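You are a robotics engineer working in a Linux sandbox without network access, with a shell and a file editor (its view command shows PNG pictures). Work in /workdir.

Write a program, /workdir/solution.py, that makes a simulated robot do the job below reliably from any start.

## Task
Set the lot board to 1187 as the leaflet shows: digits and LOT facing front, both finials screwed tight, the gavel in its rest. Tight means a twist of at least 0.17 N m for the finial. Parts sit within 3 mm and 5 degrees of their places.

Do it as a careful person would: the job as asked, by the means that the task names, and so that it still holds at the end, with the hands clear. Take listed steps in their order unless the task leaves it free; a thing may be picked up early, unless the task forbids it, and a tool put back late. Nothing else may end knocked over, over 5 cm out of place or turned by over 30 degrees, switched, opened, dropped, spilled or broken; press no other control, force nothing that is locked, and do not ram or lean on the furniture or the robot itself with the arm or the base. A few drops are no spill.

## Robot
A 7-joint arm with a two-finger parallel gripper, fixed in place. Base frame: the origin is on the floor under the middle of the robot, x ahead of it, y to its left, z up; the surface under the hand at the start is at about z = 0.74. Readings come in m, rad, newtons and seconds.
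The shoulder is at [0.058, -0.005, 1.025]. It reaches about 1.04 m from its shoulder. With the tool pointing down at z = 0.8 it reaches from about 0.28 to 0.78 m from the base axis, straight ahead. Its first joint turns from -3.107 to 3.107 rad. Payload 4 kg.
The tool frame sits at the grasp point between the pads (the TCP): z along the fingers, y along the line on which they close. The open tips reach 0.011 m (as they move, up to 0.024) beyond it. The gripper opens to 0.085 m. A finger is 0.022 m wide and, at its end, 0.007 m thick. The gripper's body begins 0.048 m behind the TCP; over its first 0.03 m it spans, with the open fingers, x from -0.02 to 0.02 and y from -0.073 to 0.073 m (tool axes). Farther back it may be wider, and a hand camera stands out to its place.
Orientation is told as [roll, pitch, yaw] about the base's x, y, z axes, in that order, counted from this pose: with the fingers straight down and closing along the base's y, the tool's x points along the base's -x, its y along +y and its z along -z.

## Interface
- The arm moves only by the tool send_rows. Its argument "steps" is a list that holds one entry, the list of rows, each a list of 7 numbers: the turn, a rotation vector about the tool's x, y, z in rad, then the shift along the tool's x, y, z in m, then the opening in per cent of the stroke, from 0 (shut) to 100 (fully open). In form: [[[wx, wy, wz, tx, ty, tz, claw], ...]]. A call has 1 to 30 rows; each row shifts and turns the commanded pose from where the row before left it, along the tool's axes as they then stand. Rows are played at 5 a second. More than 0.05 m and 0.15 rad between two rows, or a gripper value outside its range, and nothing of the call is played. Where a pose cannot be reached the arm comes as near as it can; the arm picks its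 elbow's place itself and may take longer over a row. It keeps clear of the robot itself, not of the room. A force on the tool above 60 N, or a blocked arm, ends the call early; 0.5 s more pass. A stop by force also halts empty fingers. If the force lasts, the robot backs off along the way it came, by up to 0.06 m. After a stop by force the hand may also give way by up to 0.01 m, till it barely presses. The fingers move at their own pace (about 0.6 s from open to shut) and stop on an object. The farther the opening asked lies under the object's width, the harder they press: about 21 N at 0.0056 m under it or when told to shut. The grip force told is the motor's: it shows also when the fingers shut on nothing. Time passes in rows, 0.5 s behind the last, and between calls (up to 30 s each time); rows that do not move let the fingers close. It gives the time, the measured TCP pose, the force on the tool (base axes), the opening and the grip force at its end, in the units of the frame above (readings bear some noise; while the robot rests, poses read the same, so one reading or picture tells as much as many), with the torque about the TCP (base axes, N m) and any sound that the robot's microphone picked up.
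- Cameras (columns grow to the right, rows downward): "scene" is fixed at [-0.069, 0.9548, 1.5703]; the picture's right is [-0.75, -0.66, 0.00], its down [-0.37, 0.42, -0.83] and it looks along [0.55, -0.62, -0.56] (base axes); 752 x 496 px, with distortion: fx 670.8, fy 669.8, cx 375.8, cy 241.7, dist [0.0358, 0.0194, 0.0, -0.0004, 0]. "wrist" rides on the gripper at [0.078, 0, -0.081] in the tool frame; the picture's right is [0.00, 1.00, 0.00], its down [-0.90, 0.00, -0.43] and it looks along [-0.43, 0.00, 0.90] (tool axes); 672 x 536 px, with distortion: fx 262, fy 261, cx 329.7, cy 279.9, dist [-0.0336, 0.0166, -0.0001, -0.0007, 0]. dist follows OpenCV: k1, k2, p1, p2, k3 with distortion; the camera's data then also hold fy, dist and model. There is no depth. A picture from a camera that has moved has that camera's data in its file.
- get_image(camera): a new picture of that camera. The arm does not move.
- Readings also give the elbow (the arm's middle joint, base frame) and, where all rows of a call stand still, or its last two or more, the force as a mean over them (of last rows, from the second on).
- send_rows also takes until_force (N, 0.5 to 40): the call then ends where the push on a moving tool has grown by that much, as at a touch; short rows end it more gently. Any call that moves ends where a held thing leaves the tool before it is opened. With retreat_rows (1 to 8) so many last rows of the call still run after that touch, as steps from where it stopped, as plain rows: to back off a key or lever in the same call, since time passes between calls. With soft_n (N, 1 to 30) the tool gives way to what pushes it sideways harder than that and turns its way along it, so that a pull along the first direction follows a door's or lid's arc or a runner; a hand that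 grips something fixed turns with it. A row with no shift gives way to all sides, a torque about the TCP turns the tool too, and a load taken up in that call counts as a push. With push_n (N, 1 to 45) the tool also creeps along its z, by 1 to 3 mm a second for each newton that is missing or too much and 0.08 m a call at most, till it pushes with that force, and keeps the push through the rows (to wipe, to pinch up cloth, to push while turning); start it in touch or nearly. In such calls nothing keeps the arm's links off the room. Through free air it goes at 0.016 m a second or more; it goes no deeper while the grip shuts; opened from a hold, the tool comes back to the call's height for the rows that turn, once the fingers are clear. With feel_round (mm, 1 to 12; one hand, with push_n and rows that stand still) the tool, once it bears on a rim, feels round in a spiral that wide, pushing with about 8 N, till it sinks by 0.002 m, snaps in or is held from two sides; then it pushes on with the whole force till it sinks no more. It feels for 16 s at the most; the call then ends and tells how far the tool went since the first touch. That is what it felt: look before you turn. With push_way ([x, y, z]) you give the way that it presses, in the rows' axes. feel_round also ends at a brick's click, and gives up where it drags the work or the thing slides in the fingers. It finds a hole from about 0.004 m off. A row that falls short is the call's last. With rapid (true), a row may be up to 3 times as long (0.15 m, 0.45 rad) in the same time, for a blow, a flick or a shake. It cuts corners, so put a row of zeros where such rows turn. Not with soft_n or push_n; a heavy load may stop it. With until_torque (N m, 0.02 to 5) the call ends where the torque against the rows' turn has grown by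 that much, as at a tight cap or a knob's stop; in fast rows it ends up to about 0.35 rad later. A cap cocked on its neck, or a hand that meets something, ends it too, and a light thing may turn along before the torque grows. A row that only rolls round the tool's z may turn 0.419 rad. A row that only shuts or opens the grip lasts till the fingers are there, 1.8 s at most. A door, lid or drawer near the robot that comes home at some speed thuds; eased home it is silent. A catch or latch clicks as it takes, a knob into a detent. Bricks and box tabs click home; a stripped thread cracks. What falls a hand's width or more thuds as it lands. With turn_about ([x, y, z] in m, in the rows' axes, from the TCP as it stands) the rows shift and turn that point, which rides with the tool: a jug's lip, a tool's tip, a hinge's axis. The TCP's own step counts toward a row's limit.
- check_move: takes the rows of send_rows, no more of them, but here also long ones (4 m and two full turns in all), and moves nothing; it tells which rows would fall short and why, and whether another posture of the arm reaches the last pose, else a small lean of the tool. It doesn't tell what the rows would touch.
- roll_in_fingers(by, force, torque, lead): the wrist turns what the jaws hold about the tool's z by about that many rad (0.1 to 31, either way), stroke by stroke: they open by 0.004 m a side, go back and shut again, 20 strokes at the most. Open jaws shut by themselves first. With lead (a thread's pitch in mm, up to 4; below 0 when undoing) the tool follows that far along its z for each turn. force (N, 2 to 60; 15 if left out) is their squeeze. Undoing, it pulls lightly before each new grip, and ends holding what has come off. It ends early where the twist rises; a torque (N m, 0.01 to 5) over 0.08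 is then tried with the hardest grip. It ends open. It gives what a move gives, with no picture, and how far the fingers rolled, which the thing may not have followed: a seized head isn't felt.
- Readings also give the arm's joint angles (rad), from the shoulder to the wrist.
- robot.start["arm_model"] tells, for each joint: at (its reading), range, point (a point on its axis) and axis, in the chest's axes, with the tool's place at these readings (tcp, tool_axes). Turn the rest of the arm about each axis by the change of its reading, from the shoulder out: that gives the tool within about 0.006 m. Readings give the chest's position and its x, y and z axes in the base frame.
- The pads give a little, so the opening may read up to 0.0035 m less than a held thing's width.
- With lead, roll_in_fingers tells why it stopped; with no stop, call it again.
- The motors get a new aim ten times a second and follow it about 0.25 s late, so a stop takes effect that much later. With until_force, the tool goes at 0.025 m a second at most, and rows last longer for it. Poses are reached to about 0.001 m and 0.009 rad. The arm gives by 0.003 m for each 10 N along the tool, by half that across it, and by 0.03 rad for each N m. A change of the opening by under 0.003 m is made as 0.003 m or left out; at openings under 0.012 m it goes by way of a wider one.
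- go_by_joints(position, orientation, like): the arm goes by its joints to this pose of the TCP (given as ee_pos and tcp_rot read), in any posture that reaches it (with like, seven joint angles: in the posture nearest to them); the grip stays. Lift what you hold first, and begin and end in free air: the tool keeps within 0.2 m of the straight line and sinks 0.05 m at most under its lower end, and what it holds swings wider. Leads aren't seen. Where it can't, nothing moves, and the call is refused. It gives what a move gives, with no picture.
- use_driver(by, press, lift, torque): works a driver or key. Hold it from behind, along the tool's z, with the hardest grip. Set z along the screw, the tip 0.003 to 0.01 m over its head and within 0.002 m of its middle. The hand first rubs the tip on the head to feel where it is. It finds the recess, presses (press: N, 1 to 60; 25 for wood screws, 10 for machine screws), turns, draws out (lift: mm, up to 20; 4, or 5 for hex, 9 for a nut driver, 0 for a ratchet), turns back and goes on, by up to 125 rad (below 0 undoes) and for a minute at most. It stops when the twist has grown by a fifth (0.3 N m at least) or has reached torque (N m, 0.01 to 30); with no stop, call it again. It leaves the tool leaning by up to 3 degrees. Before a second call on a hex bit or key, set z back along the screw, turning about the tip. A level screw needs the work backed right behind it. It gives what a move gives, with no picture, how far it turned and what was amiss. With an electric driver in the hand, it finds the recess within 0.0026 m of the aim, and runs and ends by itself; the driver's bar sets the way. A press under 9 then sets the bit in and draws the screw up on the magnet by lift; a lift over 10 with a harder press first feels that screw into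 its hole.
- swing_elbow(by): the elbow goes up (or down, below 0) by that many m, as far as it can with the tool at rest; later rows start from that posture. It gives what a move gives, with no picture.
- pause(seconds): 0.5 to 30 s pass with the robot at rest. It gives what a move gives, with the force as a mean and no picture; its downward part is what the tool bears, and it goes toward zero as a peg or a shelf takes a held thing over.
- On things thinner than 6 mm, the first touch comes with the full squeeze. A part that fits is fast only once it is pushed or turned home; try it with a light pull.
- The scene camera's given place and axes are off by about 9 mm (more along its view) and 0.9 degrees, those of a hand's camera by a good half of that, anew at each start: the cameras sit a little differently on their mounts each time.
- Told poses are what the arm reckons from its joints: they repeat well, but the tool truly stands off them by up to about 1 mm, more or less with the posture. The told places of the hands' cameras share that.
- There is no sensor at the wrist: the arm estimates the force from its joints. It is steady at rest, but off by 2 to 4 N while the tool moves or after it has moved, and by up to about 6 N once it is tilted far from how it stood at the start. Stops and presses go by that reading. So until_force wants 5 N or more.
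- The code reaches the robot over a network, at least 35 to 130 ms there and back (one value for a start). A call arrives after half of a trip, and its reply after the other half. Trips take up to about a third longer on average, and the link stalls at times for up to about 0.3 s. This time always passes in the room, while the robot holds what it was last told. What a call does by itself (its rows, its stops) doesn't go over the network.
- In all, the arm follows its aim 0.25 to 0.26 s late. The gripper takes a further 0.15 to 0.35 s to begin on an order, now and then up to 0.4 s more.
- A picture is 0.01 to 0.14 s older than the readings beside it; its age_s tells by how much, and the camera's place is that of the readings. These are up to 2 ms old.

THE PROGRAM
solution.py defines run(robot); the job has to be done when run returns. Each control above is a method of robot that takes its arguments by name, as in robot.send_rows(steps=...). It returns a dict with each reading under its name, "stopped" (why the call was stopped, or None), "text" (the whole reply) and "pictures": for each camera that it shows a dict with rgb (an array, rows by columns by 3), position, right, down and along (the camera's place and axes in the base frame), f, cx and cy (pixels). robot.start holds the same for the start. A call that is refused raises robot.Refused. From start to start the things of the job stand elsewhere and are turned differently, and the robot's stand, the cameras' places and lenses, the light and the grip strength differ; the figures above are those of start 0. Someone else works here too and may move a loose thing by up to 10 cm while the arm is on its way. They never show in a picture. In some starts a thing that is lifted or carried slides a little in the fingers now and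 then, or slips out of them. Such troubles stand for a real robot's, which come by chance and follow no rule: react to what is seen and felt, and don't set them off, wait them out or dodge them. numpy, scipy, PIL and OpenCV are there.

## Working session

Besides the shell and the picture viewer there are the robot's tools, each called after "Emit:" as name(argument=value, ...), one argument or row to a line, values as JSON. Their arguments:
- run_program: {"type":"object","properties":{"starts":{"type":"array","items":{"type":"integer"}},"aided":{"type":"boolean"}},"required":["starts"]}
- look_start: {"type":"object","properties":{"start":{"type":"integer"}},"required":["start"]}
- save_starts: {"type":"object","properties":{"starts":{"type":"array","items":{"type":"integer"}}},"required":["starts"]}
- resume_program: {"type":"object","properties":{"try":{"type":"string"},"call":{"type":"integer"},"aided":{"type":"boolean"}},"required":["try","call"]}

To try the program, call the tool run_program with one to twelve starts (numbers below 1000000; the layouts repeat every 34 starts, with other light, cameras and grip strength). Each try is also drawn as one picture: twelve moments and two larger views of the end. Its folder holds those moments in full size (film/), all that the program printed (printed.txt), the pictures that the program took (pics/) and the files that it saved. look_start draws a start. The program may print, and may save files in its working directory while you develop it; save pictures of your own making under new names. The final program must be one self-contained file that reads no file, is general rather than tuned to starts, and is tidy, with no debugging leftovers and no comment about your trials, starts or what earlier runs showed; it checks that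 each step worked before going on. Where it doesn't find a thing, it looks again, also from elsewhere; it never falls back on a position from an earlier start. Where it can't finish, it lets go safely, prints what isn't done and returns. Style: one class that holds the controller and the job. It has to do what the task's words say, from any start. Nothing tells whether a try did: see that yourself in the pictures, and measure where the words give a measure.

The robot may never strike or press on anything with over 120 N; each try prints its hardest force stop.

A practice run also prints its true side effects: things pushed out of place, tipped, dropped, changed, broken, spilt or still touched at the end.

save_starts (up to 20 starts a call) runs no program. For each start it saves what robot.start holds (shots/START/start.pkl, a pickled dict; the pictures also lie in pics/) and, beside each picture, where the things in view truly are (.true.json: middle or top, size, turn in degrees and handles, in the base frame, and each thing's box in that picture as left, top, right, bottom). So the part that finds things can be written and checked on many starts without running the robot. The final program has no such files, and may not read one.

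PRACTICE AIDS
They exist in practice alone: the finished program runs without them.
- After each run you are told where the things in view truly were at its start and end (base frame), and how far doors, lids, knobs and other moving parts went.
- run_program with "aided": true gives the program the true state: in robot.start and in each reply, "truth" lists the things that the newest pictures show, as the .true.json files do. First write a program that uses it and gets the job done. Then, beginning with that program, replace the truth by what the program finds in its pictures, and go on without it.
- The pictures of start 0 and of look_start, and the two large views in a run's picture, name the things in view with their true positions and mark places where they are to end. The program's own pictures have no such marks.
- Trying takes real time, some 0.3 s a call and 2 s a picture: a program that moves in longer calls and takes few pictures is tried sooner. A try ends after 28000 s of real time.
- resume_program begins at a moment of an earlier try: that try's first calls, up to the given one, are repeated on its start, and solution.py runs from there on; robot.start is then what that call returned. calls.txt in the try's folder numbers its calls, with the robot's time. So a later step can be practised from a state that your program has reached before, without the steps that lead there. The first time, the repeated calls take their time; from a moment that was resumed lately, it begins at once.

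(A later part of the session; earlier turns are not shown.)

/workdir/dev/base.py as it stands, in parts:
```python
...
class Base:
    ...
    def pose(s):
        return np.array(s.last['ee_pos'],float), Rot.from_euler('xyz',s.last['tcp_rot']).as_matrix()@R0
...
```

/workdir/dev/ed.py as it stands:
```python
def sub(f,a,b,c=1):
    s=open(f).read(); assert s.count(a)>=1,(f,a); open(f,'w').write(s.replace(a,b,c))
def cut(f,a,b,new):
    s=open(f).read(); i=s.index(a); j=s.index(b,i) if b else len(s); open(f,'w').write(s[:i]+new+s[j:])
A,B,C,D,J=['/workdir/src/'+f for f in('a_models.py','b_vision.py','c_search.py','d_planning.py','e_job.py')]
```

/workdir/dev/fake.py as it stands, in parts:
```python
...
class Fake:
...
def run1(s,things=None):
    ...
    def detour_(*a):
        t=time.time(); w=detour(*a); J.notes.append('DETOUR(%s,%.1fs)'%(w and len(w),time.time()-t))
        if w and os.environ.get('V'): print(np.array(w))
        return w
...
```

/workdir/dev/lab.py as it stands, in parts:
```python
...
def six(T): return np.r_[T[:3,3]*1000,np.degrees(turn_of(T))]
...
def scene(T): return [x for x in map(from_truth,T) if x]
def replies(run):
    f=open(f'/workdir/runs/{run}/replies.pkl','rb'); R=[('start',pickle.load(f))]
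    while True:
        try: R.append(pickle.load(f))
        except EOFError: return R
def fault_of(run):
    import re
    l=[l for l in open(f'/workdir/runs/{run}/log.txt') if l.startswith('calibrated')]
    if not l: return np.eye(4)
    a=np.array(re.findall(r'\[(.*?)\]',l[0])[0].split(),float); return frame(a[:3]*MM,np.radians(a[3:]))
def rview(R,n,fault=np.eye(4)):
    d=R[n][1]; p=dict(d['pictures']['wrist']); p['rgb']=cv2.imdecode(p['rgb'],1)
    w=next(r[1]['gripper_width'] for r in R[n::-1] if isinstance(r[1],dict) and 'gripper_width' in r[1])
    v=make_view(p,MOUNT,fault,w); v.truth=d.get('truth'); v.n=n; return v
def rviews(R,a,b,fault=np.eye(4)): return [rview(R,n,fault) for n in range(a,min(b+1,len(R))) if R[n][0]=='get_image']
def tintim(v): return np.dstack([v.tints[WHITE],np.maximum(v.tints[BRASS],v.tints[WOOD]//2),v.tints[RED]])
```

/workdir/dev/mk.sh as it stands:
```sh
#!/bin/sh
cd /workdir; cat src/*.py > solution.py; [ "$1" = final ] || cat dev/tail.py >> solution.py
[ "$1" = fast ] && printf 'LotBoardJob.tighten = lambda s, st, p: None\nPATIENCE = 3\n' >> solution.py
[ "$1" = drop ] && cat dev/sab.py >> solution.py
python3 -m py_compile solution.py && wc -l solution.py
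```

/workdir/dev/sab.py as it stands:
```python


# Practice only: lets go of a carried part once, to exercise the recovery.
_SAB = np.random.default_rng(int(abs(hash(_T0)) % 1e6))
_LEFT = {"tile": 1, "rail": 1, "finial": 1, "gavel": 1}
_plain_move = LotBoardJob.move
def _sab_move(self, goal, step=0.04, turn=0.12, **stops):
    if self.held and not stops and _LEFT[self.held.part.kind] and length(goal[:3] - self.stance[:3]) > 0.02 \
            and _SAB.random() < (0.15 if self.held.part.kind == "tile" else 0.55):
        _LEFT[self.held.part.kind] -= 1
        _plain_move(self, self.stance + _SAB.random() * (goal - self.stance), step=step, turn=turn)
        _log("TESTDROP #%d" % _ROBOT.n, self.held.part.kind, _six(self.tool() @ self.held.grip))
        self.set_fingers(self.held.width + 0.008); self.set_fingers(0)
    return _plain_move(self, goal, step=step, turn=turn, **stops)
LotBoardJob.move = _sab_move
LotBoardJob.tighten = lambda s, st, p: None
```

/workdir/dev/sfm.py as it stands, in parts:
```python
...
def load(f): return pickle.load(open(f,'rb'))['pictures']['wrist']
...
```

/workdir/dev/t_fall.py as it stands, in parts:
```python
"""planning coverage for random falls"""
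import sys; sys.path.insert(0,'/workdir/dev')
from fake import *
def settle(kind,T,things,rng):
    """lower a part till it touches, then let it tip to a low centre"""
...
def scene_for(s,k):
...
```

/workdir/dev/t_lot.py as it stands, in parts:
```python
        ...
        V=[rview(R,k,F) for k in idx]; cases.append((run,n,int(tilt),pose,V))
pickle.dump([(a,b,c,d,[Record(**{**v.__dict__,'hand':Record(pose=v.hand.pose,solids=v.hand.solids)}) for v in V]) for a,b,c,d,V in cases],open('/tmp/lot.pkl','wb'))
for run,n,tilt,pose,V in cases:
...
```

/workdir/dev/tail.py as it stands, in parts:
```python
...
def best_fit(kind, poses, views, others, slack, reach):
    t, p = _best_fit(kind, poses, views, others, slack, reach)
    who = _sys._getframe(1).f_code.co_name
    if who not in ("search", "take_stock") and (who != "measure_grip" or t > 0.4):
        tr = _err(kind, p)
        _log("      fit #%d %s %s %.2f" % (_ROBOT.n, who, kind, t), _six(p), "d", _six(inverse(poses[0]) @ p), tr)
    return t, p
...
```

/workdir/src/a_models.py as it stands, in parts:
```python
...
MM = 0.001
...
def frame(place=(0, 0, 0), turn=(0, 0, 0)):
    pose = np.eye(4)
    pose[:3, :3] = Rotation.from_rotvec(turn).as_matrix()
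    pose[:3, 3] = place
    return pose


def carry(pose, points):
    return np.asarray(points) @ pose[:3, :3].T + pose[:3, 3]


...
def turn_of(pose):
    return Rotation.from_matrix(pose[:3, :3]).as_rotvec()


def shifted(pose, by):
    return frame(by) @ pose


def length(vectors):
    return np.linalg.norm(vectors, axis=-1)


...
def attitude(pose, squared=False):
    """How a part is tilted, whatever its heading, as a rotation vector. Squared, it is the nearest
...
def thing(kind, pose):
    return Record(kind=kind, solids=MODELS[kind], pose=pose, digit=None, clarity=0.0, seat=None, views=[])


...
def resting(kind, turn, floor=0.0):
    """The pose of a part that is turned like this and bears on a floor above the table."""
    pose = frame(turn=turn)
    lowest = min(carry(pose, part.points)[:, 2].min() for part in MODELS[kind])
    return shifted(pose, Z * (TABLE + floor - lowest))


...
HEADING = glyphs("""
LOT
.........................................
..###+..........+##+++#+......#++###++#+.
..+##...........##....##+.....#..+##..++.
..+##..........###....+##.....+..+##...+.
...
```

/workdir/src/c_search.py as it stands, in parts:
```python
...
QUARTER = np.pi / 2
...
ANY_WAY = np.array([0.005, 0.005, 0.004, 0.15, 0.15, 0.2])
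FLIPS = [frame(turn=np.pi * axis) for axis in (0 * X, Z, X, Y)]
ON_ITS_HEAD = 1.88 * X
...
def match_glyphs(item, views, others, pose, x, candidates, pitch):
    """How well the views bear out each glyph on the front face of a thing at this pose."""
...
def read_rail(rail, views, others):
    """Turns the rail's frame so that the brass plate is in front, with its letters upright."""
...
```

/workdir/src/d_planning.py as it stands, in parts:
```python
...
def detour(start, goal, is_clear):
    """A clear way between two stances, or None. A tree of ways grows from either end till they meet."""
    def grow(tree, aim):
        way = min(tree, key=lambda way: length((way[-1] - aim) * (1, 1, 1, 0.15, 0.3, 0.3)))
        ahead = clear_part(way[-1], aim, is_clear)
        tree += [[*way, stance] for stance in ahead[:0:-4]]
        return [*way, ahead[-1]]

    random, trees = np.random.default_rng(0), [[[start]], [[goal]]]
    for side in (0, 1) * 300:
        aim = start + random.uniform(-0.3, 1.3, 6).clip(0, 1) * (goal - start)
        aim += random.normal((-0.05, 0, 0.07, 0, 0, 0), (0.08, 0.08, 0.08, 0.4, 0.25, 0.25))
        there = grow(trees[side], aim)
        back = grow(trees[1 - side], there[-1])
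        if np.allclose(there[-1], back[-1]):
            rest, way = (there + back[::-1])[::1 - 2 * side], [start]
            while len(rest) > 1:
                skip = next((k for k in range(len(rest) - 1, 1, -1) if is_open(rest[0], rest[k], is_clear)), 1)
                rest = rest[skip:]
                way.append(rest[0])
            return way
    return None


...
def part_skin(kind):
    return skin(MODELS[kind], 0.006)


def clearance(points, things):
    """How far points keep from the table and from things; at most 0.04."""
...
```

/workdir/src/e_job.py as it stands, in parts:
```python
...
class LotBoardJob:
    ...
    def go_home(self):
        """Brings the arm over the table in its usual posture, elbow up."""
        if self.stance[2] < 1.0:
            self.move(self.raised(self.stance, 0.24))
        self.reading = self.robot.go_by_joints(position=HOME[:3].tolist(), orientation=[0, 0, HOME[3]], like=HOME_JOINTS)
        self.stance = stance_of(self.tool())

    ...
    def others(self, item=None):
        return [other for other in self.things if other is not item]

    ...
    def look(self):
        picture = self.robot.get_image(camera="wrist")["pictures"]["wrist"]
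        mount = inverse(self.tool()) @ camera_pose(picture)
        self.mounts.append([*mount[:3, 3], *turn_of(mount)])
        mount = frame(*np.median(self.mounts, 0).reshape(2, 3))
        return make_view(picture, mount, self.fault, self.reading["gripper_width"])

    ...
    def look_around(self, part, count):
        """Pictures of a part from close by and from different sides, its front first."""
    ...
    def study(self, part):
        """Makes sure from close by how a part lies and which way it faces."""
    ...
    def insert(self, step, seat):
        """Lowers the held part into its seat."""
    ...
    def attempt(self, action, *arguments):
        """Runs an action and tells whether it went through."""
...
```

```bash
cd /workdir && cat > /tmp/e7.py <<'EOF'
import sys; sys.path.insert(0,'/workdir/dev')
from ed import *
sub(D,'''        aim += random.normal((-0.05, 0, 0.07, 0, 0, 0), (0.08, 0.08, 0.08, 0.4, 0.25, 0.25))
''','''        aim[4:] *= random.random()
        aim += random.normal((-0.05, 0, 0.07, 0, 0, 0), (0.08, 0.08, 0.08, 0.4, 0.15, 0.15))
''')
EOF
python3 /tmp/e7.py
cat > dev/t_fall2.py <<'EOF'
"""full fake handling of random falls, with travel"""
import sys; sys.path.insert(0,'/workdir/dev')
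from t_fall import *
class Job2(Job):
    def put_down(s,rest):
        p=s.held.part; super().put_down(rest)
        if not(p.kind=='finial' and rest[2,2]>.8) and abs(rest[2,:3]).max()<.995:
            p.pose=settle(p.kind,rest,[],np.random.default_rng(0))
            if p.kind=='gavel' and abs(rest[2,0])<.85:
                y=rest[:3,1]; p.pose=frame(rest[:3,3]*(1,1,0),Z*(np.arctan2(y[1],y[0])-QUARTER))@resting('gavel',.055*X)
        s.notes.append('(%d)'%np.degrees(length(attitude(rest))))
S.best_fit=lambda kind,poses,*a: (.9,poses[0]); S.fit=lambda *a,**k: np.eye(4); S.belief=lambda *a:.9; S.print=lambda *a:None; S.read_rail=lambda *a:None
seed,n=int(sys.argv[1]),int(sys.argv[2]); ks=list(map(int,sys.argv[3].split(',')))
for i in range(seed,seed+n):
    rng=np.random.default_rng(i); s=rng.integers(34); k=rng.choice(ks); r=scene_for(s,k)
    if not r: continue
    J0,p=r; J=Job2(Fake()); J.notes=[]; J.board,J.things,J.mat=J0.board,J0.things,J0.mat; J.look()
    def detour_(*a):
        t=time.time(); w=detour(*a); J.notes.append('DETOUR(%s,%.1fs)'%(w and len(w),time.time()-t)); return w
    S.detour=detour_
    a=p.pose[:3,3]; b=(J.board.pose@J.steps[k].seat)[:3,3]; at=a+(b-a)*rng.uniform(0,1)+rng.normal(0,.03 if p.kind!='rail' else .015,3)
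    if p.kind=='finial' and rng.random()<.5: at=at+rng.normal(0,.12,3)
    turns={'tile':[QUARTER*Y,-QUARTER*Y,QUARTER*Y,-QUARTER*Y,QUARTER*X],'rail':[0*X,QUARTER*Y,-QUARTER*Y,np.pi*Y],'gavel':[0*X,QUARTER*Y,-QUARTER*Y],'finial':[QUARTER*X,ON_ITS_HEAD]}[p.kind]
    yaw=rng.uniform(0,6.28) if p.kind in('tile','finial') else rng.normal(0,.4)+np.pi*rng.integers(2)
    turn=turns[rng.integers(len(turns))]; T=frame(at,Z*yaw)@frame(turn=turn)
    if p.kind=='gavel' and turn.any():
        T=frame(at*(1,1,0),Z*yaw)@resting('gavel',turn_of(frame(turn=.135*X)@frame(turn=turn)))
        if clearance(carry(T,part_skin('gavel')),J.others(p)).min()<-1e-4: continue
        p.pose=T
    else: p.pose=settle(p.kind,T,J.others(p),rng)
    start=six(p.pose).round(0); tilt=np.degrees(length(attitude(p.pose))); t=time.time()
    J.go_home(); J.choose=lambda st:(J.study(p) if 0 else J.look_around(p,2),p)[1]
    ok=J.attempt(J.bring,J.steps[k])
    print('ok ' if ok else 'BAD',i,s,k,p.kind,start[:3],'rel',(start[:2]-J.board.pose[:2,3]*1000).round(0),'tilt %d'%tilt,' '.join(J.notes),'%.0fs'%(time.time()-t),flush=True)
EOF
(timeout 500 python3 dev/t_fall2.py 0 40 7 > /tmp/f1.txt 2>&1 & timeout 500 python3 dev/t_fall2.py 100 30 4 > /tmp/f2.txt 2>&1; wait); cut -c1-220 /tmp/f1.txt /tmp/f2.txt
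```

```text
ok  1 16 7 gavel [558. 131. 782.] rel [-22.  31.] tilt 6 g6>3R!!! (3) g14>13 6s
ok  2 28 7 gavel [ 460. -158.  775.] rel [ -70. -208.] tilt 90 g45>16R (28) g14>13 2s
ok  3 27 7 gavel [ 518. -129.  775.] rel [ -62. -179.] tilt 89 g7>45R! (45) g14>13 2s
ok  6 15 7 gavel [373. -62. 775.] rel [-157. -112.] tilt 90 g45>16R (28) g14>13 2s
ok  10 26 7 gavel [ 424. -108.  775.] rel [-106. -158.] tilt 90 g7>45R! (45) g14>13 2s
ok  16 18 7 gavel [542.  38. 769.] rel [-88. -62.] tilt 28 g2>26R (3) g14>13 2s
ok  20 30 7 gavel [591. -28. 872.] rel [ 11. -78.] tilt 57 g40>17R! (28) g14>13 2s
ok  21 10 7 gavel [498. 125. 771.] rel [-82.  25.] tilt 34 g8>26R (3) g14>13 2s
ok  22 26 7 gavel [ 408. -137.  758.] rel [-122. -187.] tilt 3 g3>3R (3) g14>13 1s
ok  25 17 7 gavel [ 379. -153.  758.] rel [-201. -203.] tilt 2 g14>13 1s
ok  30 3 7 gavel [455.  20. 775.] rel [-75. -80.] tilt 22 g22>3R! (3) g14>13 4s
ok  31 18 7 gavel [ 469. -136.  758.] rel [-161. -236.] tilt 3 g14>13 1s
ok  34 2 7 gavel [571. 110. 881.] rel [41. 60.] tilt 2 g14>13 0s
ok  38 8 7 gavel [413. -80. 775.] rel [-117. -130.] tilt 90 g7>45R! (45) g14>13 3s
ok  100 26 4 rail [636. -40. 768.] rel [106. -90.] tilt 54 r51>45R (89) r44>45R (0) r0>0 7s
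ok  101 10 4 rail [641. -83. 819.] rel [  61. -183.] tilt 150 r17>45R (89) r44>45R (0) r0>0 6s
ok  102 15 4 rail [593. -93. 828.] rel [  63. -143.] tilt 135 r28>45R! (89) r44>45R (0) r0>0 8s
ok  103 18 4 rail [ 694. -156.  755.] rel [  64. -256.] tilt 0 r0>0 1s
ok  104 23 4 rail [563.   6. 848.] rel [ 33. -94.] tilt 88 r1>0R (89) r45>45R (89) r44>45R (0) r0>0 10s
BAD 105 9 4 rail [702.  45. 817.] rel [72. -5.] tilt 114 SETBACK there is no way to take the header rail @attempt/bring/plan 2s
ok  106 18 4 rail [ 696. -197.  753.] rel [  66. -297.] tilt 89 r45>45R (89) r44>45R DETOUR(3,0.1s) (0) r0>0 8s
ok  107 3 4 rail [647.  -3. 779.] rel [ 117. -103.] tilt 33 r46>45R! (0) r0>0 5s
ok  108 0 4 rail [698.  59. 768.] rel [118. -91.] tilt 5 r5>0 2s
ok  109 18 4 rail [675.  31. 849.] rel [ 45. -69.] tilt 169 r45>45R (89) r44>45R (0) r0>0 7s
ok  110 20 4 rail [602.  -1. 774.] rel [  72. -151.] tilt 162 r53>45R DETOUR(3,0.4s) (89) r44>45R (0) r0>0 7s
ok  111 16 4 rail [ 635. -162.  755.] rel [  55. -262.] tilt 0 r0>0 2s
ok  112 6 4 rail [559.  47. 843.] rel [ 29. -53.] tilt 90 r15>45R (89) r44>45R (0) r0>0 7s
ok  113 9 4 rail [ 673. -249.  764.] rel [  43. -299.] tilt 149 r30>0R (180) r45>45R (89) r44>45R (0) r0>0 9s
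ok  115 21 4 rail [666. -57. 866.] rel [  36. -107.] tilt 42 r13>29R! (0) r0>0 5s
ok  116 8 4 rail [586. -13. 840.] rel [ 56. -63.] tilt 134 r46>45R DETOUR(3,0.2s) (89) r44>45R DETOUR(3,0.1s) DETOUR(3,0.3s) (0) r0>0 8s
ok  117 4 4 rail [460. 110. 759.] rel [-170.   10.] tilt 178 r46>45R (89) r44>45R (0) r0>0 6s
ok  118 13 4 rail [624.  -0. 850.] rel [ 44. -50.] tilt 98 r43>45R (89) r44>45R DETOUR(3,0.0s) (0) r0>0 6s
ok  121 9 4 rail [ 677. -186.  769.] rel [  47. -236.] tilt 5 r5>0 1s
ok  122 29 4 rail [685. -91. 755.] rel [ 155. -141.] tilt 0 r0>0 1s
ok  123 0 4 rail [759. -37. 755.] rel [ 179. -187.] tilt 89 r45>44R (89) r44>45R DETOUR(3,0.2s) (0) r0>0 6s
ok  124 29 4 rail [586.  -9. 839.] rel [ 56. -59.] tilt 37 r37>0 1s
ok  125 15 4 rail [ 577. -115.  776.] rel [  47. -165.] tilt 58 r59>44R DETOUR(3,0.5s) (89) r44>45R DETOUR(3,0.1s) (0) r0>0 8s
ok  126 10 4 rail [609. 116. 845.] rel [29. 16.] tilt 109 r36>45R (89) r44>45R DETOUR(3,0.0s) (0) r0>0 6s
ok  127 17 4 rail [ 628. -230.  755.] rel [  48. -280.] tilt 180 r0>0R (180) r45>45R (89) r44>45R (0) r0>0 9s
ok  128 24 4 rail [ 565. -122.  851.] rel [  35. -172.] tilt 0 r0>0 2s
ok  129 18 4 rail [ 680. -140.  769.] rel [  50. -240.] tilt 7 r7>0 1s
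```

```bash
cd /workdir && cat > /tmp/t1.py <<'EOF'
import sys; sys.path.insert(0,'/workdir/dev')
from lab import *
for run,n,tilt,pose,V in pickle.load(open('/tmp/lot.pkl','rb')):
    oth=[t for t in scene(V[0].truth) if t.kind in('board','leaflet')]
    if pose[2,2]<0: pose=pose@FLIPS[2]
    rail=thing('rail',pose); read_rail(rail,V,oth)
    sc=[max(match_glyphs(rail,V,oth,p@frame((0,y*MM,z*MM)),-13,HEADING,1.5)['LOT'] for y in range(-3,4) for z in (-2.5,-1.5,-.5)) for p in (rail.pose,rail.pose@FLIPS[2])]
    print(run,n,tilt,'up' if rail.pose[2,2]>0 else 'INV',np.round(sc,2),round(rail.clarity,2),'' if (tilt>90)==(rail.pose[2,2]<0) else 'WRONG')
run='025_start17'; R=replies(run); F=fault_of(run); V=[rview(R,k,F) for k in [k for k in range(397,380,-1) if R[k][0]=='get_image'][:2]]
oth=[t for t in scene(V[0].truth) if t.kind in('board','leaflet')]
print([t for t in V[0].truth if 'gavel' in t['name']])
pose=frame(np.array([501.1,53.,763.8])*MM,np.radians([4.8,-10.5,2.]))
for p in [pose]+[shifted(pose @ frame(turn=Y * roll), Z * 0.01) for roll in (-1.2, -0.6, 0.6, 1.2)]:
    t,q=best_fit('gavel',[p],V,oth,ANY_WAY,8); print(round(t,2),six(q))
EOF
python3 /tmp/t1.py
```

```text
023_start0 128 0 up [0.84 0.5 ] 0.47 
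023_start1 133 0 up [0.86 0.54] 0.92 
023_start20 125 0 up [0.85 0.53] 0.83 
023_start23 166 0 up [0.87 0.54] 0.92 
023_start24 124 0 up [0.85 0.51] 0.92 
023_start25 129 0 up [0.87 0.55] 0.93 
023_start26 132 0 up [0.82 0.51] 0.48 
023_start27 130 0 up [0.89 0.57] 0.93 
023_start29 127 0 up [0. 0.] 0.47 
023_start3 125 0 up [0.8 0.5] 0.47 
023_start3 154 0 up [0.82 0.51] 0.47 
023_start30 129 0 up [0.88 0.57] 0.93 
023_start31 172 0 up [0.8 0.5] 0.47 
025_start10 164 0 up [0.87 0.55] 0.92 
025_start10 199 180 INV [0.72 0.56] 0.92 
025_start13 163 0 up [0.78 0.49] 0.47 
025_start17 200 0 up [0.85 0.48] 0.48 
025_start17 234 0 up [0.89 0.56] 0.94 
025_start19 204 0 up [0.81 0.49] 0.47 
025_start19 239 0 up [0.79 0.5 ] 0.47 
025_start2 162 0 up [0. 0.] 0.47 
025_start21 125 0 up [0.86 0.56] 0.48 
025_start21 159 0 up [0.84 0.5 ] 0.48 
025_start28 144 0 up [0.85 0.54] 0.9 
025_start28 179 0 up [0.84 0.5 ] 0.91 
025_start28 216 11 up [0.73 0.4 ] 0.89 
025_start28 431 0 up [0.82 0.51] 0.88 
025_start33 165 0 up [0.85 0.5 ] 0.91 
025_start33 199 0 up [0.83 0.52] 0.91 
025_start4 153 0 up [0.87 0.53] 0.92 
025_start4 188 0 up [0.88 0.56] 0.93 
025_start4 217 0 up [0.78 0.5 ] 0.48 
025_start4 277 5 up [0.86 0.61] 0.93 
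025_start4 369 6 up [0.86 0.58] 0.93 
025_start6 159 0 up [0.84 0.57] 0.93 
025_start6 193 0 up [0.82 0.58] 0.93 
025_start8 194 0 up [0.87 0.56] 0.91 
025_start8 349 0 up [0.84 0.53] 0.92 
[{'name': 'gavel', 'centre': [0.501, -0.038, 0.761], 'size': [0.215, 0.066, 0.034], 'yaw': -86.0, 'tilt': 40, 'foot_top_z': [0.714, 0.808]}]
0.78 [495.04  51.84 771.96   7.52 -38.16   1.35]
0.65 [494.47  52.35 772.29   8.08 -57.35   0.29]
0.81 [494.72  51.73 772.43   7.85 -39.39   1.32]
0.46 [496.93  51.76 775.55   8.23   8.31   3.31]
0.45 [494.61  53.83 772.7    3.91  64.34   7.28]
```

```bash
cd /workdir && dev/mk.sh drop && df -h /workdir | tail -1 && du -sh runs
```

```text
1680 solution.py
/dev/vda        252G  6.7G   75G   9% /
4.4G	runs
```

Emit:
run_program(
  starts=[32,4,10,13,17,21,5,7,11,12,14,16],
  aided=true,
)

```text
start 32: the program ran to its end; ended at 668 s after 414 calls; force stops 0; side effects: none; picture: runs/027_start32/film.png
truly, at the start (base frame, m): number one tile middle [0.477, 0.466, 0.783], turned -64.0 degrees; number one tile middle [0.598, 0.402, 0.783], turned -87.0 degrees; number eight tile middle [0.591, 0.526, 0.783], turned -87.0 degrees; number seven tile middle [0.449, 0.521, 0.783], turned -64.0 degrees; header rail middle [0.582, -0.137, 0.755], turned -90.0 degrees; gavel middle [0.417, -0.126, 0.753], turned -113.0 degrees; finial middle [0.671, -0.013, 0.752], turned -149.0 degrees; finial middle [0.649, -0.131, 0.756], turned -60.0 degrees; lot board middle [0.53, 0.2, 0.808], turned -90.0 degrees
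truly, at the end (base frame, m): number one tile middle [0.57, 0.226, 0.799], turned -90.0 degrees; number one tile middle [0.569, 0.278, 0.799], turned -90.0 degrees; number eight tile middle [0.569, 0.175, 0.799], turned -90.0 degrees; number seven tile middle [0.569, 0.122, 0.799], turned -90.0 degrees; header rail middle [0.571, 0.201, 0.85], turned -90.0 degrees; gavel middle [0.502, 0.195, 0.781], turned -90.0 degrees; finial middle [0.57, 0.078, 0.887], turned -111.0 degrees; finial middle [0.57, 0.322, 0.887], turned -58.0 degrees; lot board middle [0.53, 0.2, 0.808], turned -90.0 degrees; number four tile middle [0.502, 0.409, 0.783], turned -64.0 degrees
Setback: the part slipped out of the fingers.
Done: tile 1 of 1187.
Done: tile 2 of 1187.
Done: tile 3 of 1187.
Done: tile 4 of 1187.
Setback: the part slipped out of the fingers.
Done: header rail.
Setback: the part slipped out of the fingers.
Done: left finial.
Done: right finial.
Setback: the part slipped out of the fingers.
Done: gavel.

start 4: the program ran to its end; ended at 807 s after 485 calls; force stops 0; side effects: none; picture: runs/027_start4/film.png
truly, at the start (base frame, m): number one tile middle [0.478, 0.327, 0.783], turned -101.0 degrees; number one tile middle [0.614, 0.346, 0.783], turned -84.0 degrees; number eight tile middle [0.6, 0.469, 0.783], turned -84.0 degrees; number seven tile middle [0.49, 0.388, 0.783], turned -101.0 degrees; header rail middle [0.444, 0.084, 0.755], turned 121.0 degrees; gavel middle [0.529, -0.174, 0.753], turned -59.0 degrees; finial middle [0.757, -0.092, 0.756], turned -54.0 degrees; finial middle [0.766, -0.154, 0.752], turned 50.0 degrees; number four tile middle [0.467, 0.266, 0.783], turned -101.0 degrees; tile holder middle [0.478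, 0.327, 0.751], turned -101.0 degrees; number three tile middle [0.607, 0.407, 0.783], turned -84.0 degrees; lot board middle [0.63, 0.1, 0.808], turned -90.0 degrees; tile holder middle [0.607, 0.407, 0.751], turned -84.0 degrees
truly, at the end (base frame, m): number one tile middle [0.67, 0.178, 0.799], turned -90.0 degrees; number one tile middle [0.67, 0.126, 0.799], turned -90.0 degrees; number eight tile middle [0.67, 0.074, 0.799], turned -90.0 degrees; number seven tile middle [0.67, 0.022, 0.799], turned -90.0 degrees; header rail middle [0.671, 0.101, 0.85], turned -90.0 degrees; gavel middle [0.603, 0.095, 0.781], turned -90.0 degrees; finial middle [0.67, 0.222, 0.887], turned 27.0 degrees; finial middle [0.67, -0.022, 0.887], turned 94.0 degrees; number four tile middle [0.467, 0.266, 0.783], turned -101.0 degrees; lot board middle [0.63, 0.1, 0.808], turned -90.0 degrees; tile holder middle [0.478, 0.327, 0.751], turned -101.0 degrees
Done: tile 1 of 1187.
Setback: the part slipped out of the fingers.
Done: tile 2 of 1187.
Done: tile 3 of 1187.
Done: tile 4 of 1187.
Setback: the part slipped out of the fingers.
Done: header rail.
Setback: the part slipped out of the fingers.
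Setback: there is no way to take the left finial.
Putting it down by touch: the finial can't be made out in the fingers.
Setback: the finial is not where it was.
Done: left finial.
Done: right finial.
Setback: the part slipped out of the fingers.
Done: gavel.

start 10: the program ran to its end; ended at 564 s after 350 calls; force stops 0; side effects: none; picture: runs/027_start10/film.png
truly, at the start (base frame, m): number one tile middle [0.422, 0.281, 0.783], turned -82.0 degrees; number one tile middle [0.666, 0.315, 0.783], turned -98.0 degrees; number eight tile middle [0.683, 0.438, 0.783], turned -98.0 degrees; number seven tile middle [0.414, 0.343, 0.783], turned -82.0 degrees; header rail middle [0.64, -0.203, 0.755], turned -90.0 degrees; gavel middle [0.538, -0.185, 0.753], turned -97.0 degrees; finial middle [0.695, -0.086, 0.756], turned -76.0 degrees; finial middle [0.699, -0.157, 0.756], turned -83.0 degrees; lot board middle [0.58, 0.1, 0.808], turned -90.0 degrees; leaflet middle [0.856, 0.017, 0.873], turned -81.0 degrees; number four tile middle [0.431, 0.22, 0.783], turned -82.0 degrees
truly, at the end (base frame, m): number one tile middle [0.619, 0.178, 0.799], turned -90.0 degrees; number one tile middle [0.62, 0.126, 0.799], turned -90.0 degrees; number eight tile middle [0.62, 0.075, 0.799], turned -90.0 degrees; number seven tile middle [0.62, 0.022, 0.799], turned -90.0 degrees; header rail middle [0.62, 0.1, 0.85], turned -90.0 degrees; gavel middle [0.552, 0.094, 0.781], turned -90.0 degrees; finial middle [0.62, 0.222, 0.887], turned -49.0 degrees; finial middle [0.62, -0.022, 0.887], turned -72.0 degrees; number four tile middle [0.431, 0.22, 0.783], turned -82.0 degrees; lot board middle [0.58, 0.1, 0.808], turned -90.0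 degrees; tile holder middle [0.422, 0.281, 0.751], turned -82.0 degrees
Done: tile 1 of 1187.
Done: tile 2 of 1187.
Done: tile 3 of 1187.
Setback: the part slipped out of the fingers.
Done: tile 4 of 1187.
Setback: the part slipped out of the fingers.
Setback: the part slipped out of the fingers.
Done: header rail.
Setback: the part slipped out of the fingers.
Done: left finial.
Done: right finial.
Done: gavel.

start 13: the program ran to its end; ended at 736 s after 419 calls; force stops 0; side effects: none; picture: runs/027_start13/film.png
truly, at the start (base frame, m): number one tile middle [0.518, 0.343, 0.783], turned -100.0 degrees; number one tile middle [0.652, 0.305, 0.783], turned -88.0 degrees; number eight tile middle [0.648, 0.429, 0.783], turned -88.0 degrees; number seven tile middle [0.528, 0.404, 0.783], turned -100.0 degrees; header rail middle [0.645, -0.294, 0.755], turned -88.0 degrees; gavel middle [0.508, -0.241, 0.753], turned -101.0 degrees; finial middle [0.71, -0.059, 0.752], turned 13.0 degrees; finial middle [0.728, -0.172, 0.752], turned -29.0 degrees; lot board middle [0.58, 0.05, 0.808], turned -90.0 degrees
truly, at the end (base frame, m): number one tile middle [0.62, 0.129, 0.799], turned -90.0 degrees; number one tile middle [0.619, 0.077, 0.799], turned -90.0 degrees; number eight tile middle [0.62, 0.024, 0.799], turned -90.0 degrees; number seven tile middle [0.62, -0.027, 0.799], turned -90.0 degrees; header rail middle [0.619, 0.051, 0.85], turned -90.0 degrees; gavel middle [0.551, 0.046, 0.781], turned -90.0 degrees; finial middle [0.62, 0.172, 0.887], turned -61.0 degrees; finial middle [0.62, -0.072, 0.887], turned 77.0 degrees; lot board middle [0.58, 0.05, 0.808], turned -90.0 degrees; number four tile middle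 [0.507, 0.282, 0.783], turned -100.0 degrees; tile holder middle [0.518, 0.343, 0.751], turned -100.0 degrees; number three tile middle [0.65, 0.367, 0.783], turned -88.0 degrees
Setback: the part slipped out of the fingers.
Done: tile 1 of 1187.
Done: tile 2 of 1187.
Done: tile 3 of 1187.
Done: tile 4 of 1187.
Setback: the part slipped out of the fingers.
Done: header rail.
Setback: the part slipped out of the fingers.
Done: left finial.
Done: right finial.
Setback: the part slipped out of the fingers.
Done: gavel.

start 17: the program ran to its end; ended at 938 s after 560 calls; force stops 0; side effects: none; picture: runs/027_start17/film.png
truly, at the start (base frame, m): number one tile middle [0.442, 0.285, 0.783], turned -83.0 degrees; number one tile middle [0.549, 0.28, 0.783], turned -103.0 degrees; number eight tile middle [0.576, 0.401, 0.783], turned -103.0 degrees; number seven tile middle [0.434, 0.346, 0.783], turned -83.0 degrees; header rail middle [0.621, -0.295, 0.755], turned -91.0 degrees; gavel middle [0.418, -0.172, 0.753], turned -75.0 degrees; finial middle [0.807, -0.143, 0.756], turned -103.0 degrees; finial middle [0.707, -0.212, 0.752], turned -121.0 degrees; lot board middle [0.58, 0.05, 0.808], turned -90.0 degrees
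truly, at the end (base frame, m): number one tile middle [0.62, 0.128, 0.799], turned -90.0 degrees; number one tile middle [0.62, 0.076, 0.799], turned -90.0 degrees; number eight tile middle [0.62, 0.024, 0.799], turned -90.0 degrees; number seven tile middle [0.62, -0.027, 0.799], turned -90.0 degrees; header rail middle [0.62, 0.051, 0.85], turned -90.0 degrees; gavel middle [0.551, 0.044, 0.781], turned -90.0 degrees; finial middle [0.62, -0.072, 0.887], turned -15.0 degrees; finial middle [0.62, 0.172, 0.887], turned -154.0 degrees; number four tile middle [0.45, 0.223, 0.783], turned -83.0 degrees; lot board middle [0.58, 0.05, 0.808], turned -90.0 degrees; tile holder middle [0.442, 0.285, 0.751], turned -83.0 degrees; number three tile middle [0.563, 0.34, 0.783], turned -103.0 degrees; tile holder middle [0.563, 0.34, 0.751], turned -103.0 degrees
Done: tile 1 of 1187.
Setback: the part slipped out of the fingers.
Done: tile 2 of 1187.
Done: tile 3 of 1187.
Done: tile 4 of 1187.
Setback: the part slipped out of the fingers.
Setback: the rail has moved.
Done: header rail.
Setback: the part slipped out of the fingers.
Done: left finial.
Done: right finial.
Setback: the part slipped out of the fingers.
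Done: gavel.

start 21: the program ran to its end; ended at 676 s after 321 calls; force stops 0; side effects: none; picture: runs/027_start21/film.png
truly, at the start (base frame, m): number one tile middle [0.477, 0.264, 0.783], turned -97.0 degrees; number one tile middle [0.626, 0.246, 0.783], turned -89.0 degrees; number eight tile middle [0.625, 0.37, 0.783], turned -89.0 degrees; number seven tile middle [0.485, 0.325, 0.783], turned -97.0 degrees; header rail middle [0.689, -0.252, 0.755], turned -87.0 degrees; gavel middle [0.577, -0.28, 0.753], turned -71.0 degrees; finial middle [0.803, -0.181, 0.756], turned -79.0 degrees; finial middle [0.765, -0.127, 0.752], turned 82.0 degrees; number four tile middle [0.469, 0.202, 0.783], turned -97.0 degrees; tile holder middle [0.477, 0.264, 0.751], turned -97.0 degrees; number three tile middle [0.625, 0.308, 0.783], turned -89.0 degrees; tile holder middle [0.625, 0.308, 0.751], turned -89.0 degrees; lot board middle [0.63, 0.05, 0.808], turned -90.0 degrees
truly, at the end (base frame, m): number one tile middle [0.669, 0.128, 0.799], turned -90.0 degrees; number one tile middle [0.669, 0.076, 0.799], turned -90.0 degrees; number eight tile middle [0.65, 0.104, 0.787], turned 176.0 degrees; number seven tile middle [0.485, 0.325, 0.783], turned -97.0 degrees; header rail middle [0.689, -0.252, 0.755], turned -87.0 degrees; gavel middle [0.577, -0.28, 0.753], turned -71.0 degrees; finial middle [0.803, -0.181, 0.756], turned -79.0 degrees; finial middle [0.765, -0.127, 0.752], turned 82.0 degrees; number four tile middle [0.469, 0.202, 0.783], turned -97.0 degrees; lot board middle [0.63, 0.05, 0.808], turned -90.0 degrees; tile holder middle [0.477, 0.264, 0.751], turned -97.0 degrees; number three tile middle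 [0.625, 0.308, 0.783], turned -89.0 degrees; tile holder middle [0.625, 0.308, 0.751], turned -89.0 degrees
Done: tile 1 of 1187.
Done: tile 2 of 1187.
Setback: the part slipped out of the fingers.
Setback: the tile is not where it was.
Setback: the tile is not where it was.
Setback: the tile is not where it was.
Setback: the tile is not where it was.
Setback: the tile is not where it was.
Setback: there is no way to take the tile 3 of 1187.
Setback: the tile is not where it was.
Setback: the tile is not where it was.
Setback: the tile is not where it was.
Not done: tile 3 of 1187.
Not done: tile 4 of 1187.
Not done: header rail.
Not done: left finial.
Not done: right finial.
Not done: gavel.

start 5: the program ran to its end; ended at 849 s after 507 calls; force stops 0; side effects: none; picture: runs/027_start5/film.png
truly, at the start (base frame, m): number one tile middle [0.469, 0.31, 0.783], turned -92.0 degrees; number one tile middle [0.573, 0.24, 0.783], turned -81.0 degrees; number eight tile middle [0.554, 0.363, 0.783], turned -81.0 degrees; number seven tile middle [0.471, 0.372, 0.783], turned -92.0 degrees; header rail middle [0.643, -0.368, 0.755], turned 89.0 degrees; gavel middle [0.47, -0.312, 0.753], turned -68.0 degrees; finial middle [0.712, -0.219, 0.752], turned -147.0 degrees; finial middle [0.74, -0.303, 0.756], turned -108.0 degrees; number four tile middle [0.468, 0.248, 0.783], turned -92.0 degrees; tile holder middle [0.469, 0.31, 0.751], turned -92.0 degrees; number three tile middle [0.563, 0.301, 0.783], turned -81.0 degrees; tile holder middle [0.563, 0.301, 0.751], turned -81.0 degrees; thumb nut middle [0.525, 0.602, 0.746], turned -90.0 degrees; safety valve middle [0.525, 0.662, 0.752], turned -90.0 degrees; steam dome middle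 [0.602, 0.615, 0.761], turned -90.0 degrees
truly, at the end (base frame, m): number one tile middle [0.62, 0.078, 0.799], turned -90.0 degrees; number one tile middle [0.62, 0.026, 0.799], turned -89.0 degrees; number eight tile middle [0.62, -0.026, 0.799], turned -90.0 degrees; number seven tile middle [0.62, -0.078, 0.799], turned -90.0 degrees; header rail middle [0.62, -0.001, 0.85], turned -90.0 degrees; gavel middle [0.552, -0.006, 0.781], turned -90.0 degrees; finial middle [0.62, 0.122, 0.887], turned -125.0 degrees; finial middle [0.62, -0.122, 0.887], turned 62.0 degrees; number four tile middle [0.468, 0.248, 0.783], turned -92.0 degrees; lot board middle [0.58, 0.0, 0.808], turned -90.0 degrees; number three tile middle [0.563, 0.301, 0.783], turned -81.0 degrees; tile holder middle [0.469, 0.31, 0.751], turned -92.0 degrees; tile holder middle [0.563, 0.301, 0.751], turned -81.0 degrees
Done: tile 1 of 1187.
Setback: the part slipped out of the fingers.
Done: tile 2 of 1187.
Done: tile 3 of 1187.
Done: tile 4 of 1187.
Done: header rail.
Setback: the part slipped out of the fingers.
Done: left finial.
Setback: the part slipped out of the fingers.
Setback: the part slipped out of the fingers.
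Setback: the finial has moved.
Done: right finial.
Setback: the part slipped out of the fingers.
Done: gavel.

start 7: the program ran to its end; ended at 970 s after 554 calls; force stops 0; side effects: none; picture: runs/027_start7/film.png
truly, at the start (base frame, m): number one tile middle [0.408, 0.195, 0.783], turned -120.0 degrees; number one tile middle [0.59, 0.25, 0.783], turned -81.0 degrees; number eight tile middle [0.57, 0.372, 0.783], turned -81.0 degrees; number seven tile middle [0.44, 0.249, 0.783], turned -120.0 degrees; header rail middle [0.632, -0.273, 0.755], turned -84.0 degrees; gavel middle [0.514, -0.284, 0.753], turned -82.0 degrees; finial middle [0.728, -0.199, 0.752], turned 2.0 degrees; finial middle [0.761, -0.264, 0.756], turned -55.0 degrees
truly, at the end (base frame, m): number one tile middle [0.619, 0.127, 0.799], turned -90.0 degrees; number one tile middle [0.619, 0.076, 0.799], turned -90.0 degrees; number eight tile middle [0.618, 0.024, 0.799], turned -90.0 degrees; number seven tile middle [0.619, -0.029, 0.799], turned -90.0 degrees; header rail middle [0.619, 0.049, 0.85], turned -90.0 degrees; gavel middle [0.55, 0.044, 0.781], turned -90.0 degrees; finial middle [0.619, 0.172, 0.887], turned -76.0 degrees; finial middle [0.619, -0.072, 0.887], turned -89.0 degrees; number four tile middle [0.377, 0.142, 0.783], turned -120.0 degrees; lot board middle [0.579, 0.05, 0.808], turned -90.0 degrees; tile holder middle [0.408, 0.195, 0.751], turned -120.0 degrees; number three tile middle [0.579, 0.31, 0.783], turned -80.0 degrees; tile holder middle [0.579, 0.311, 0.751], turned -80.0 degrees; leaflet middle [0.832, 0.096, 0.873], turned -94.0 degrees
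Done: tile 1 of 1187.
Done: tile 2 of 1187.
Setback: the part slipped out of the fingers.
Done: tile 3 of 1187.
Setback: the part slipped out of the fingers.
Setback: the part slipped out of the fingers.
Done: tile 4 of 1187.
Setback: the part slipped out of the fingers.
Done: header rail.
Setback: the part slipped out of the fingers.
Done: left finial.
Done: right finial.
Setback: the part slipped out of the fingers.
Done: gavel.

start 11: the program ran to its end; ended at 738 s after 456 calls; force stops 0; side effects: none; picture: runs/027_start11/film.png
truly, at the start (base frame, m): number one tile middle [0.431, 0.358, 0.783], turned -76.0 degrees; number one tile middle [0.626, 0.253, 0.783], turned -82.0 degrees; number eight tile middle [0.609, 0.376, 0.783], turned -82.0 degrees; number seven tile middle [0.416, 0.418, 0.783], turned -76.0 degrees; header rail middle [0.59, -0.28, 0.755], turned -90.0 degrees; gavel middle [0.397, -0.245, 0.753], turned -88.0 degrees; finial middle [0.668, -0.119, 0.756], turned -123.0 degrees; finial middle [0.777, -0.209, 0.756], turned -126.0 degrees; number four tile middle [0.446, 0.297, 0.783], turned -76.0 degrees; tile holder middle [0.431, 0.358, 0.751], turned -76.0 degrees; number three tile middle [0.617, 0.314, 0.783], turned -82.0 degrees; tile holder middle [0.617, 0.314, 0.751], turned -82.0 degrees; thumb nut middle [0.475, 0.652, 0.746], turned -90.0 degrees
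truly, at the end (base frame, m): number one tile middle [0.57, 0.076, 0.799], turned -90.0 degrees; number one tile middle [0.571, 0.128, 0.799], turned -90.0 degrees; number eight tile middle [0.57, 0.024, 0.799], turned -90.0 degrees; number seven tile middle [0.57, -0.028, 0.799], turned -89.0 degrees; header rail middle [0.571, 0.049, 0.85], turned -90.0 degrees; gavel middle [0.502, 0.044, 0.781], turned -90.0 degrees; finial middle [0.57, 0.172, 0.887], turned -128.0 degrees; finial middle [0.57, -0.072, 0.887], turned -132.0 degrees; lot board middle [0.53, 0.05, 0.808], turned -90.0 degrees; number four tile middle [0.445, 0.297, 0.783], turned -77.0 degrees; number three tile middle [0.617, 0.314, 0.783], turned -82.0 degrees; leaflet middle [0.812, 0.15, 0.873], turned -78.0 degrees; tile holder middle [0.617, 0.314, 0.751], turned -82.0 degrees; tile holder middle [0.431, 0.358, 0.751], turned -76.0 degrees
Setback: the part slipped out of the fingers.
Done: tile 1 of 1187.
Done: tile 2 of 1187.
Done: tile 3 of 1187.
Done: tile 4 of 1187.
Setback: the part slipped out of the fingers.
Done: header rail.
Done: left finial.
Setback: the part slipped out of the fingers.
Done: right finial.
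Setback: the part slipped out of the fingers.
Done: gavel.

start 12: the program ran to its end; ended at 771 s after 446 calls; force stops 0; side effects: none; picture: runs/027_start12/film.png
truly, at the start (base frame, m): number one tile middle [0.457, 0.415, 0.783], turned -68.0 degrees; number one tile middle [0.572, 0.402, 0.783], turned -96.0 degrees; number eight tile middle [0.586, 0.525, 0.783], turned -96.0 degrees; number seven tile middle [0.434, 0.472, 0.783], turned -68.0 degrees; header rail middle [0.597, -0.184, 0.755], turned -93.0 degrees; gavel middle [0.481, -0.144, 0.753], turned -64.0 degrees; finial middle [0.654, -0.048, 0.752], turned -169.0 degrees; finial middle [0.719, -0.152, 0.752], turned -62.0 degrees; number four tile middle [0.479, 0.357, 0.783], turned -68.0 degrees; tile holder middle [0.457, 0.415, 0.751], turned -68.0 degrees; number three tile middle [0.579, 0.463, 0.783], turned -96.0 degrees; lot board middle [0.53, 0.15, 0.808], turned -90.0 degrees; tile holder middle [0.579, 0.463, 0.751], turned -96.0 degrees
truly, at the end (base frame, m): number one tile middle [0.569, 0.228, 0.799], turned -90.0 degrees; number one tile middle [0.57, 0.176, 0.799], turned -90.0 degrees; number eight tile middle [0.569, 0.124, 0.799], turned -90.0 degrees; number seven tile middle [0.569, 0.072, 0.799], turned -90.0 degrees; header rail middle [0.569, 0.151, 0.85], turned -90.0 degrees; gavel middle [0.501, 0.145, 0.781], turned -90.0 degrees; finial middle [0.57, 0.272, 0.887], turned -110.0 degrees; finial middle [0.569, 0.028, 0.887], turned -109.0 degrees; lot board middle [0.529, 0.15, 0.808], turned -90.0 degrees; number four tile middle [0.479, 0.357, 0.783], turned -69.0 degrees; leaflet middle [0.806, 0.128, 0.873],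 turned -88.0 degrees
Setback: the part slipped out of the fingers.
Done: tile 1 of 1187.
Done: tile 2 of 1187.
Done: tile 3 of 1187.
Done: tile 4 of 1187.
Setback: the part slipped out of the fingers.
Done: header rail.
Setback: the part slipped out of the fingers.
Setback: the part slipped out of the fingers.
Done: left finial.
Done: right finial.
Setback: the part slipped out of the fingers.
Done: gavel.

start 14: the program ran to its end; ended at 828 s after 518 calls; force stops 0; side effects: none; picture: runs/027_start14/film.png
truly, at the start (base frame, m): number one tile middle [0.361, 0.382, 0.783], turned -124.0 degrees; number one tile middle [0.515, 0.311, 0.783], turned -79.0 degrees; number eight tile middle [0.491, 0.433, 0.783], turned -79.0 degrees; number seven tile middle [0.396, 0.434, 0.783], turned -124.0 degrees; header rail middle [0.59, -0.206, 0.755], turned -91.0 degrees; gavel middle [0.412, -0.222, 0.753], turned -59.0 degrees; finial middle [0.657, -0.104, 0.756], turned -101.0 degrees; finial middle [0.768, -0.118, 0.756], turned -100.0 degrees; number four tile middle [0.327, 0.331, 0.783], turned -124.0 degrees; tile holder middle [0.361, 0.382, 0.751], turned -124.0 degrees; number three tile middle [0.503, 0.372, 0.783], turned -79.0 degrees; tile holder middle [0.503, 0.372, 0.751], turned -79.0 degrees
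truly, at the end (base frame, m): number one tile middle [0.57, 0.126, 0.799], turned -90.0 degrees; number one tile middle [0.57, 0.178, 0.799], turned -90.0 degrees; number eight tile middle [0.57, 0.075, 0.799], turned -90.0 degrees; number seven tile middle [0.571, 0.022, 0.799], turned -90.0 degrees; header rail middle [0.57, 0.1, 0.85], turned -90.0 degrees; gavel middle [0.501, 0.095, 0.781], turned -90.0 degrees; finial middle [0.57, 0.222, 0.887], turned -106.0 degrees; finial middle [0.57, -0.022, 0.887], turned -46.0 degrees; lot board middle [0.53, 0.1, 0.808], turned -90.0 degrees; leaflet middle [0.771, 0.188, 0.873], turned -99.0 degrees; number three tile middle [0.503, 0.372, 0.783], turned -79.0 degrees; number four tile middle [0.327, 0.331, 0.783], turned -124.0 degrees; tile holder middle [0.503, 0.372, 0.751], turned -79.0 degrees
Setback: the part slipped out of the fingers.
Done: tile 1 of 1187.
Setback: the tile has moved.
Putting it down by touch: the tile can't be made out in the fingers.
Done: tile 2 of 1187.
Done: tile 3 of 1187.
Done: tile 4 of 1187.
Setback: the part slipped out of the fingers.
Setback: the rail has moved.
Done: header rail.
Done: left finial.
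Setback: the part slipped out of the fingers.
Done: right finial.
Setback: the part slipped out of the fingers.
Setback: the part slipped out of the fingers.
Done: gavel.

start 16: the program ran to its end; ended at 832 s after 495 calls; force stops 0; side effects: none; picture: runs/027_start16/film.png
truly, at the start (base frame, m): number one tile middle [0.435, 0.303, 0.783], turned -98.0 degrees; number one tile middle [0.653, 0.342, 0.783], turned -52.0 degrees; number eight tile middle [0.576, 0.439, 0.783], turned -52.0 degrees; number seven tile middle [0.444, 0.365, 0.783], turned -98.0 degrees; header rail middle [0.636, -0.204, 0.755], turned -94.0 degrees; gavel middle [0.43, -0.175, 0.753], turned -121.0 degrees; finial middle [0.702, -0.122, 0.752], turned -9.0 degrees; finial middle [0.76, -0.181, 0.752], turned -177.0 degrees; lot board middle [0.58, 0.1, 0.808], turned -90.0 degrees; number four tile middle [0.426, 0.242, 0.783], turned -98.0 degrees; tile holder middle [0.435, 0.303, 0.751], turned -98.0 degrees
truly, at the end (base frame, m): number one tile middle [0.619, 0.178, 0.799], turned -90.0 degrees; number one tile middle [0.62, 0.126, 0.799], turned -90.0 degrees; number eight tile middle [0.62, 0.074, 0.799], turned -90.0 degrees; number seven tile middle [0.62, 0.022, 0.799], turned -90.0 degrees; header rail middle [0.62, 0.101, 0.85], turned -90.0 degrees; gavel middle [0.551, 0.095, 0.781], turned -90.0 degrees; finial middle [0.62, 0.222, 0.887], turned 109.0 degrees; finial middle [0.62, -0.022, 0.887], turned 70.0 degrees; number four tile middle [0.426, 0.242, 0.783], turned -98.0 degrees; lot board middle [0.58, 0.1, 0.808], turned -90.0 degrees; tile holder middle [0.435, 0.303, 0.751], turned -98.0 degrees; number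 three tile middle [0.614, 0.39, 0.783], turned -51.0 degrees
Done: tile 1 of 1187.
Done: tile 2 of 1187.
Done: tile 3 of 1187.
Setback: the part slipped out of the fingers.
Done: tile 4 of 1187.
Setback: the part slipped out of the fingers.
Done: header rail.
Setback: the part slipped out of the fingers.
Done: left finial.
Setback: the finial is not where it was.
Done: right finial.
Setback: the part slipped out of the fingers.
Done: gavel.
```

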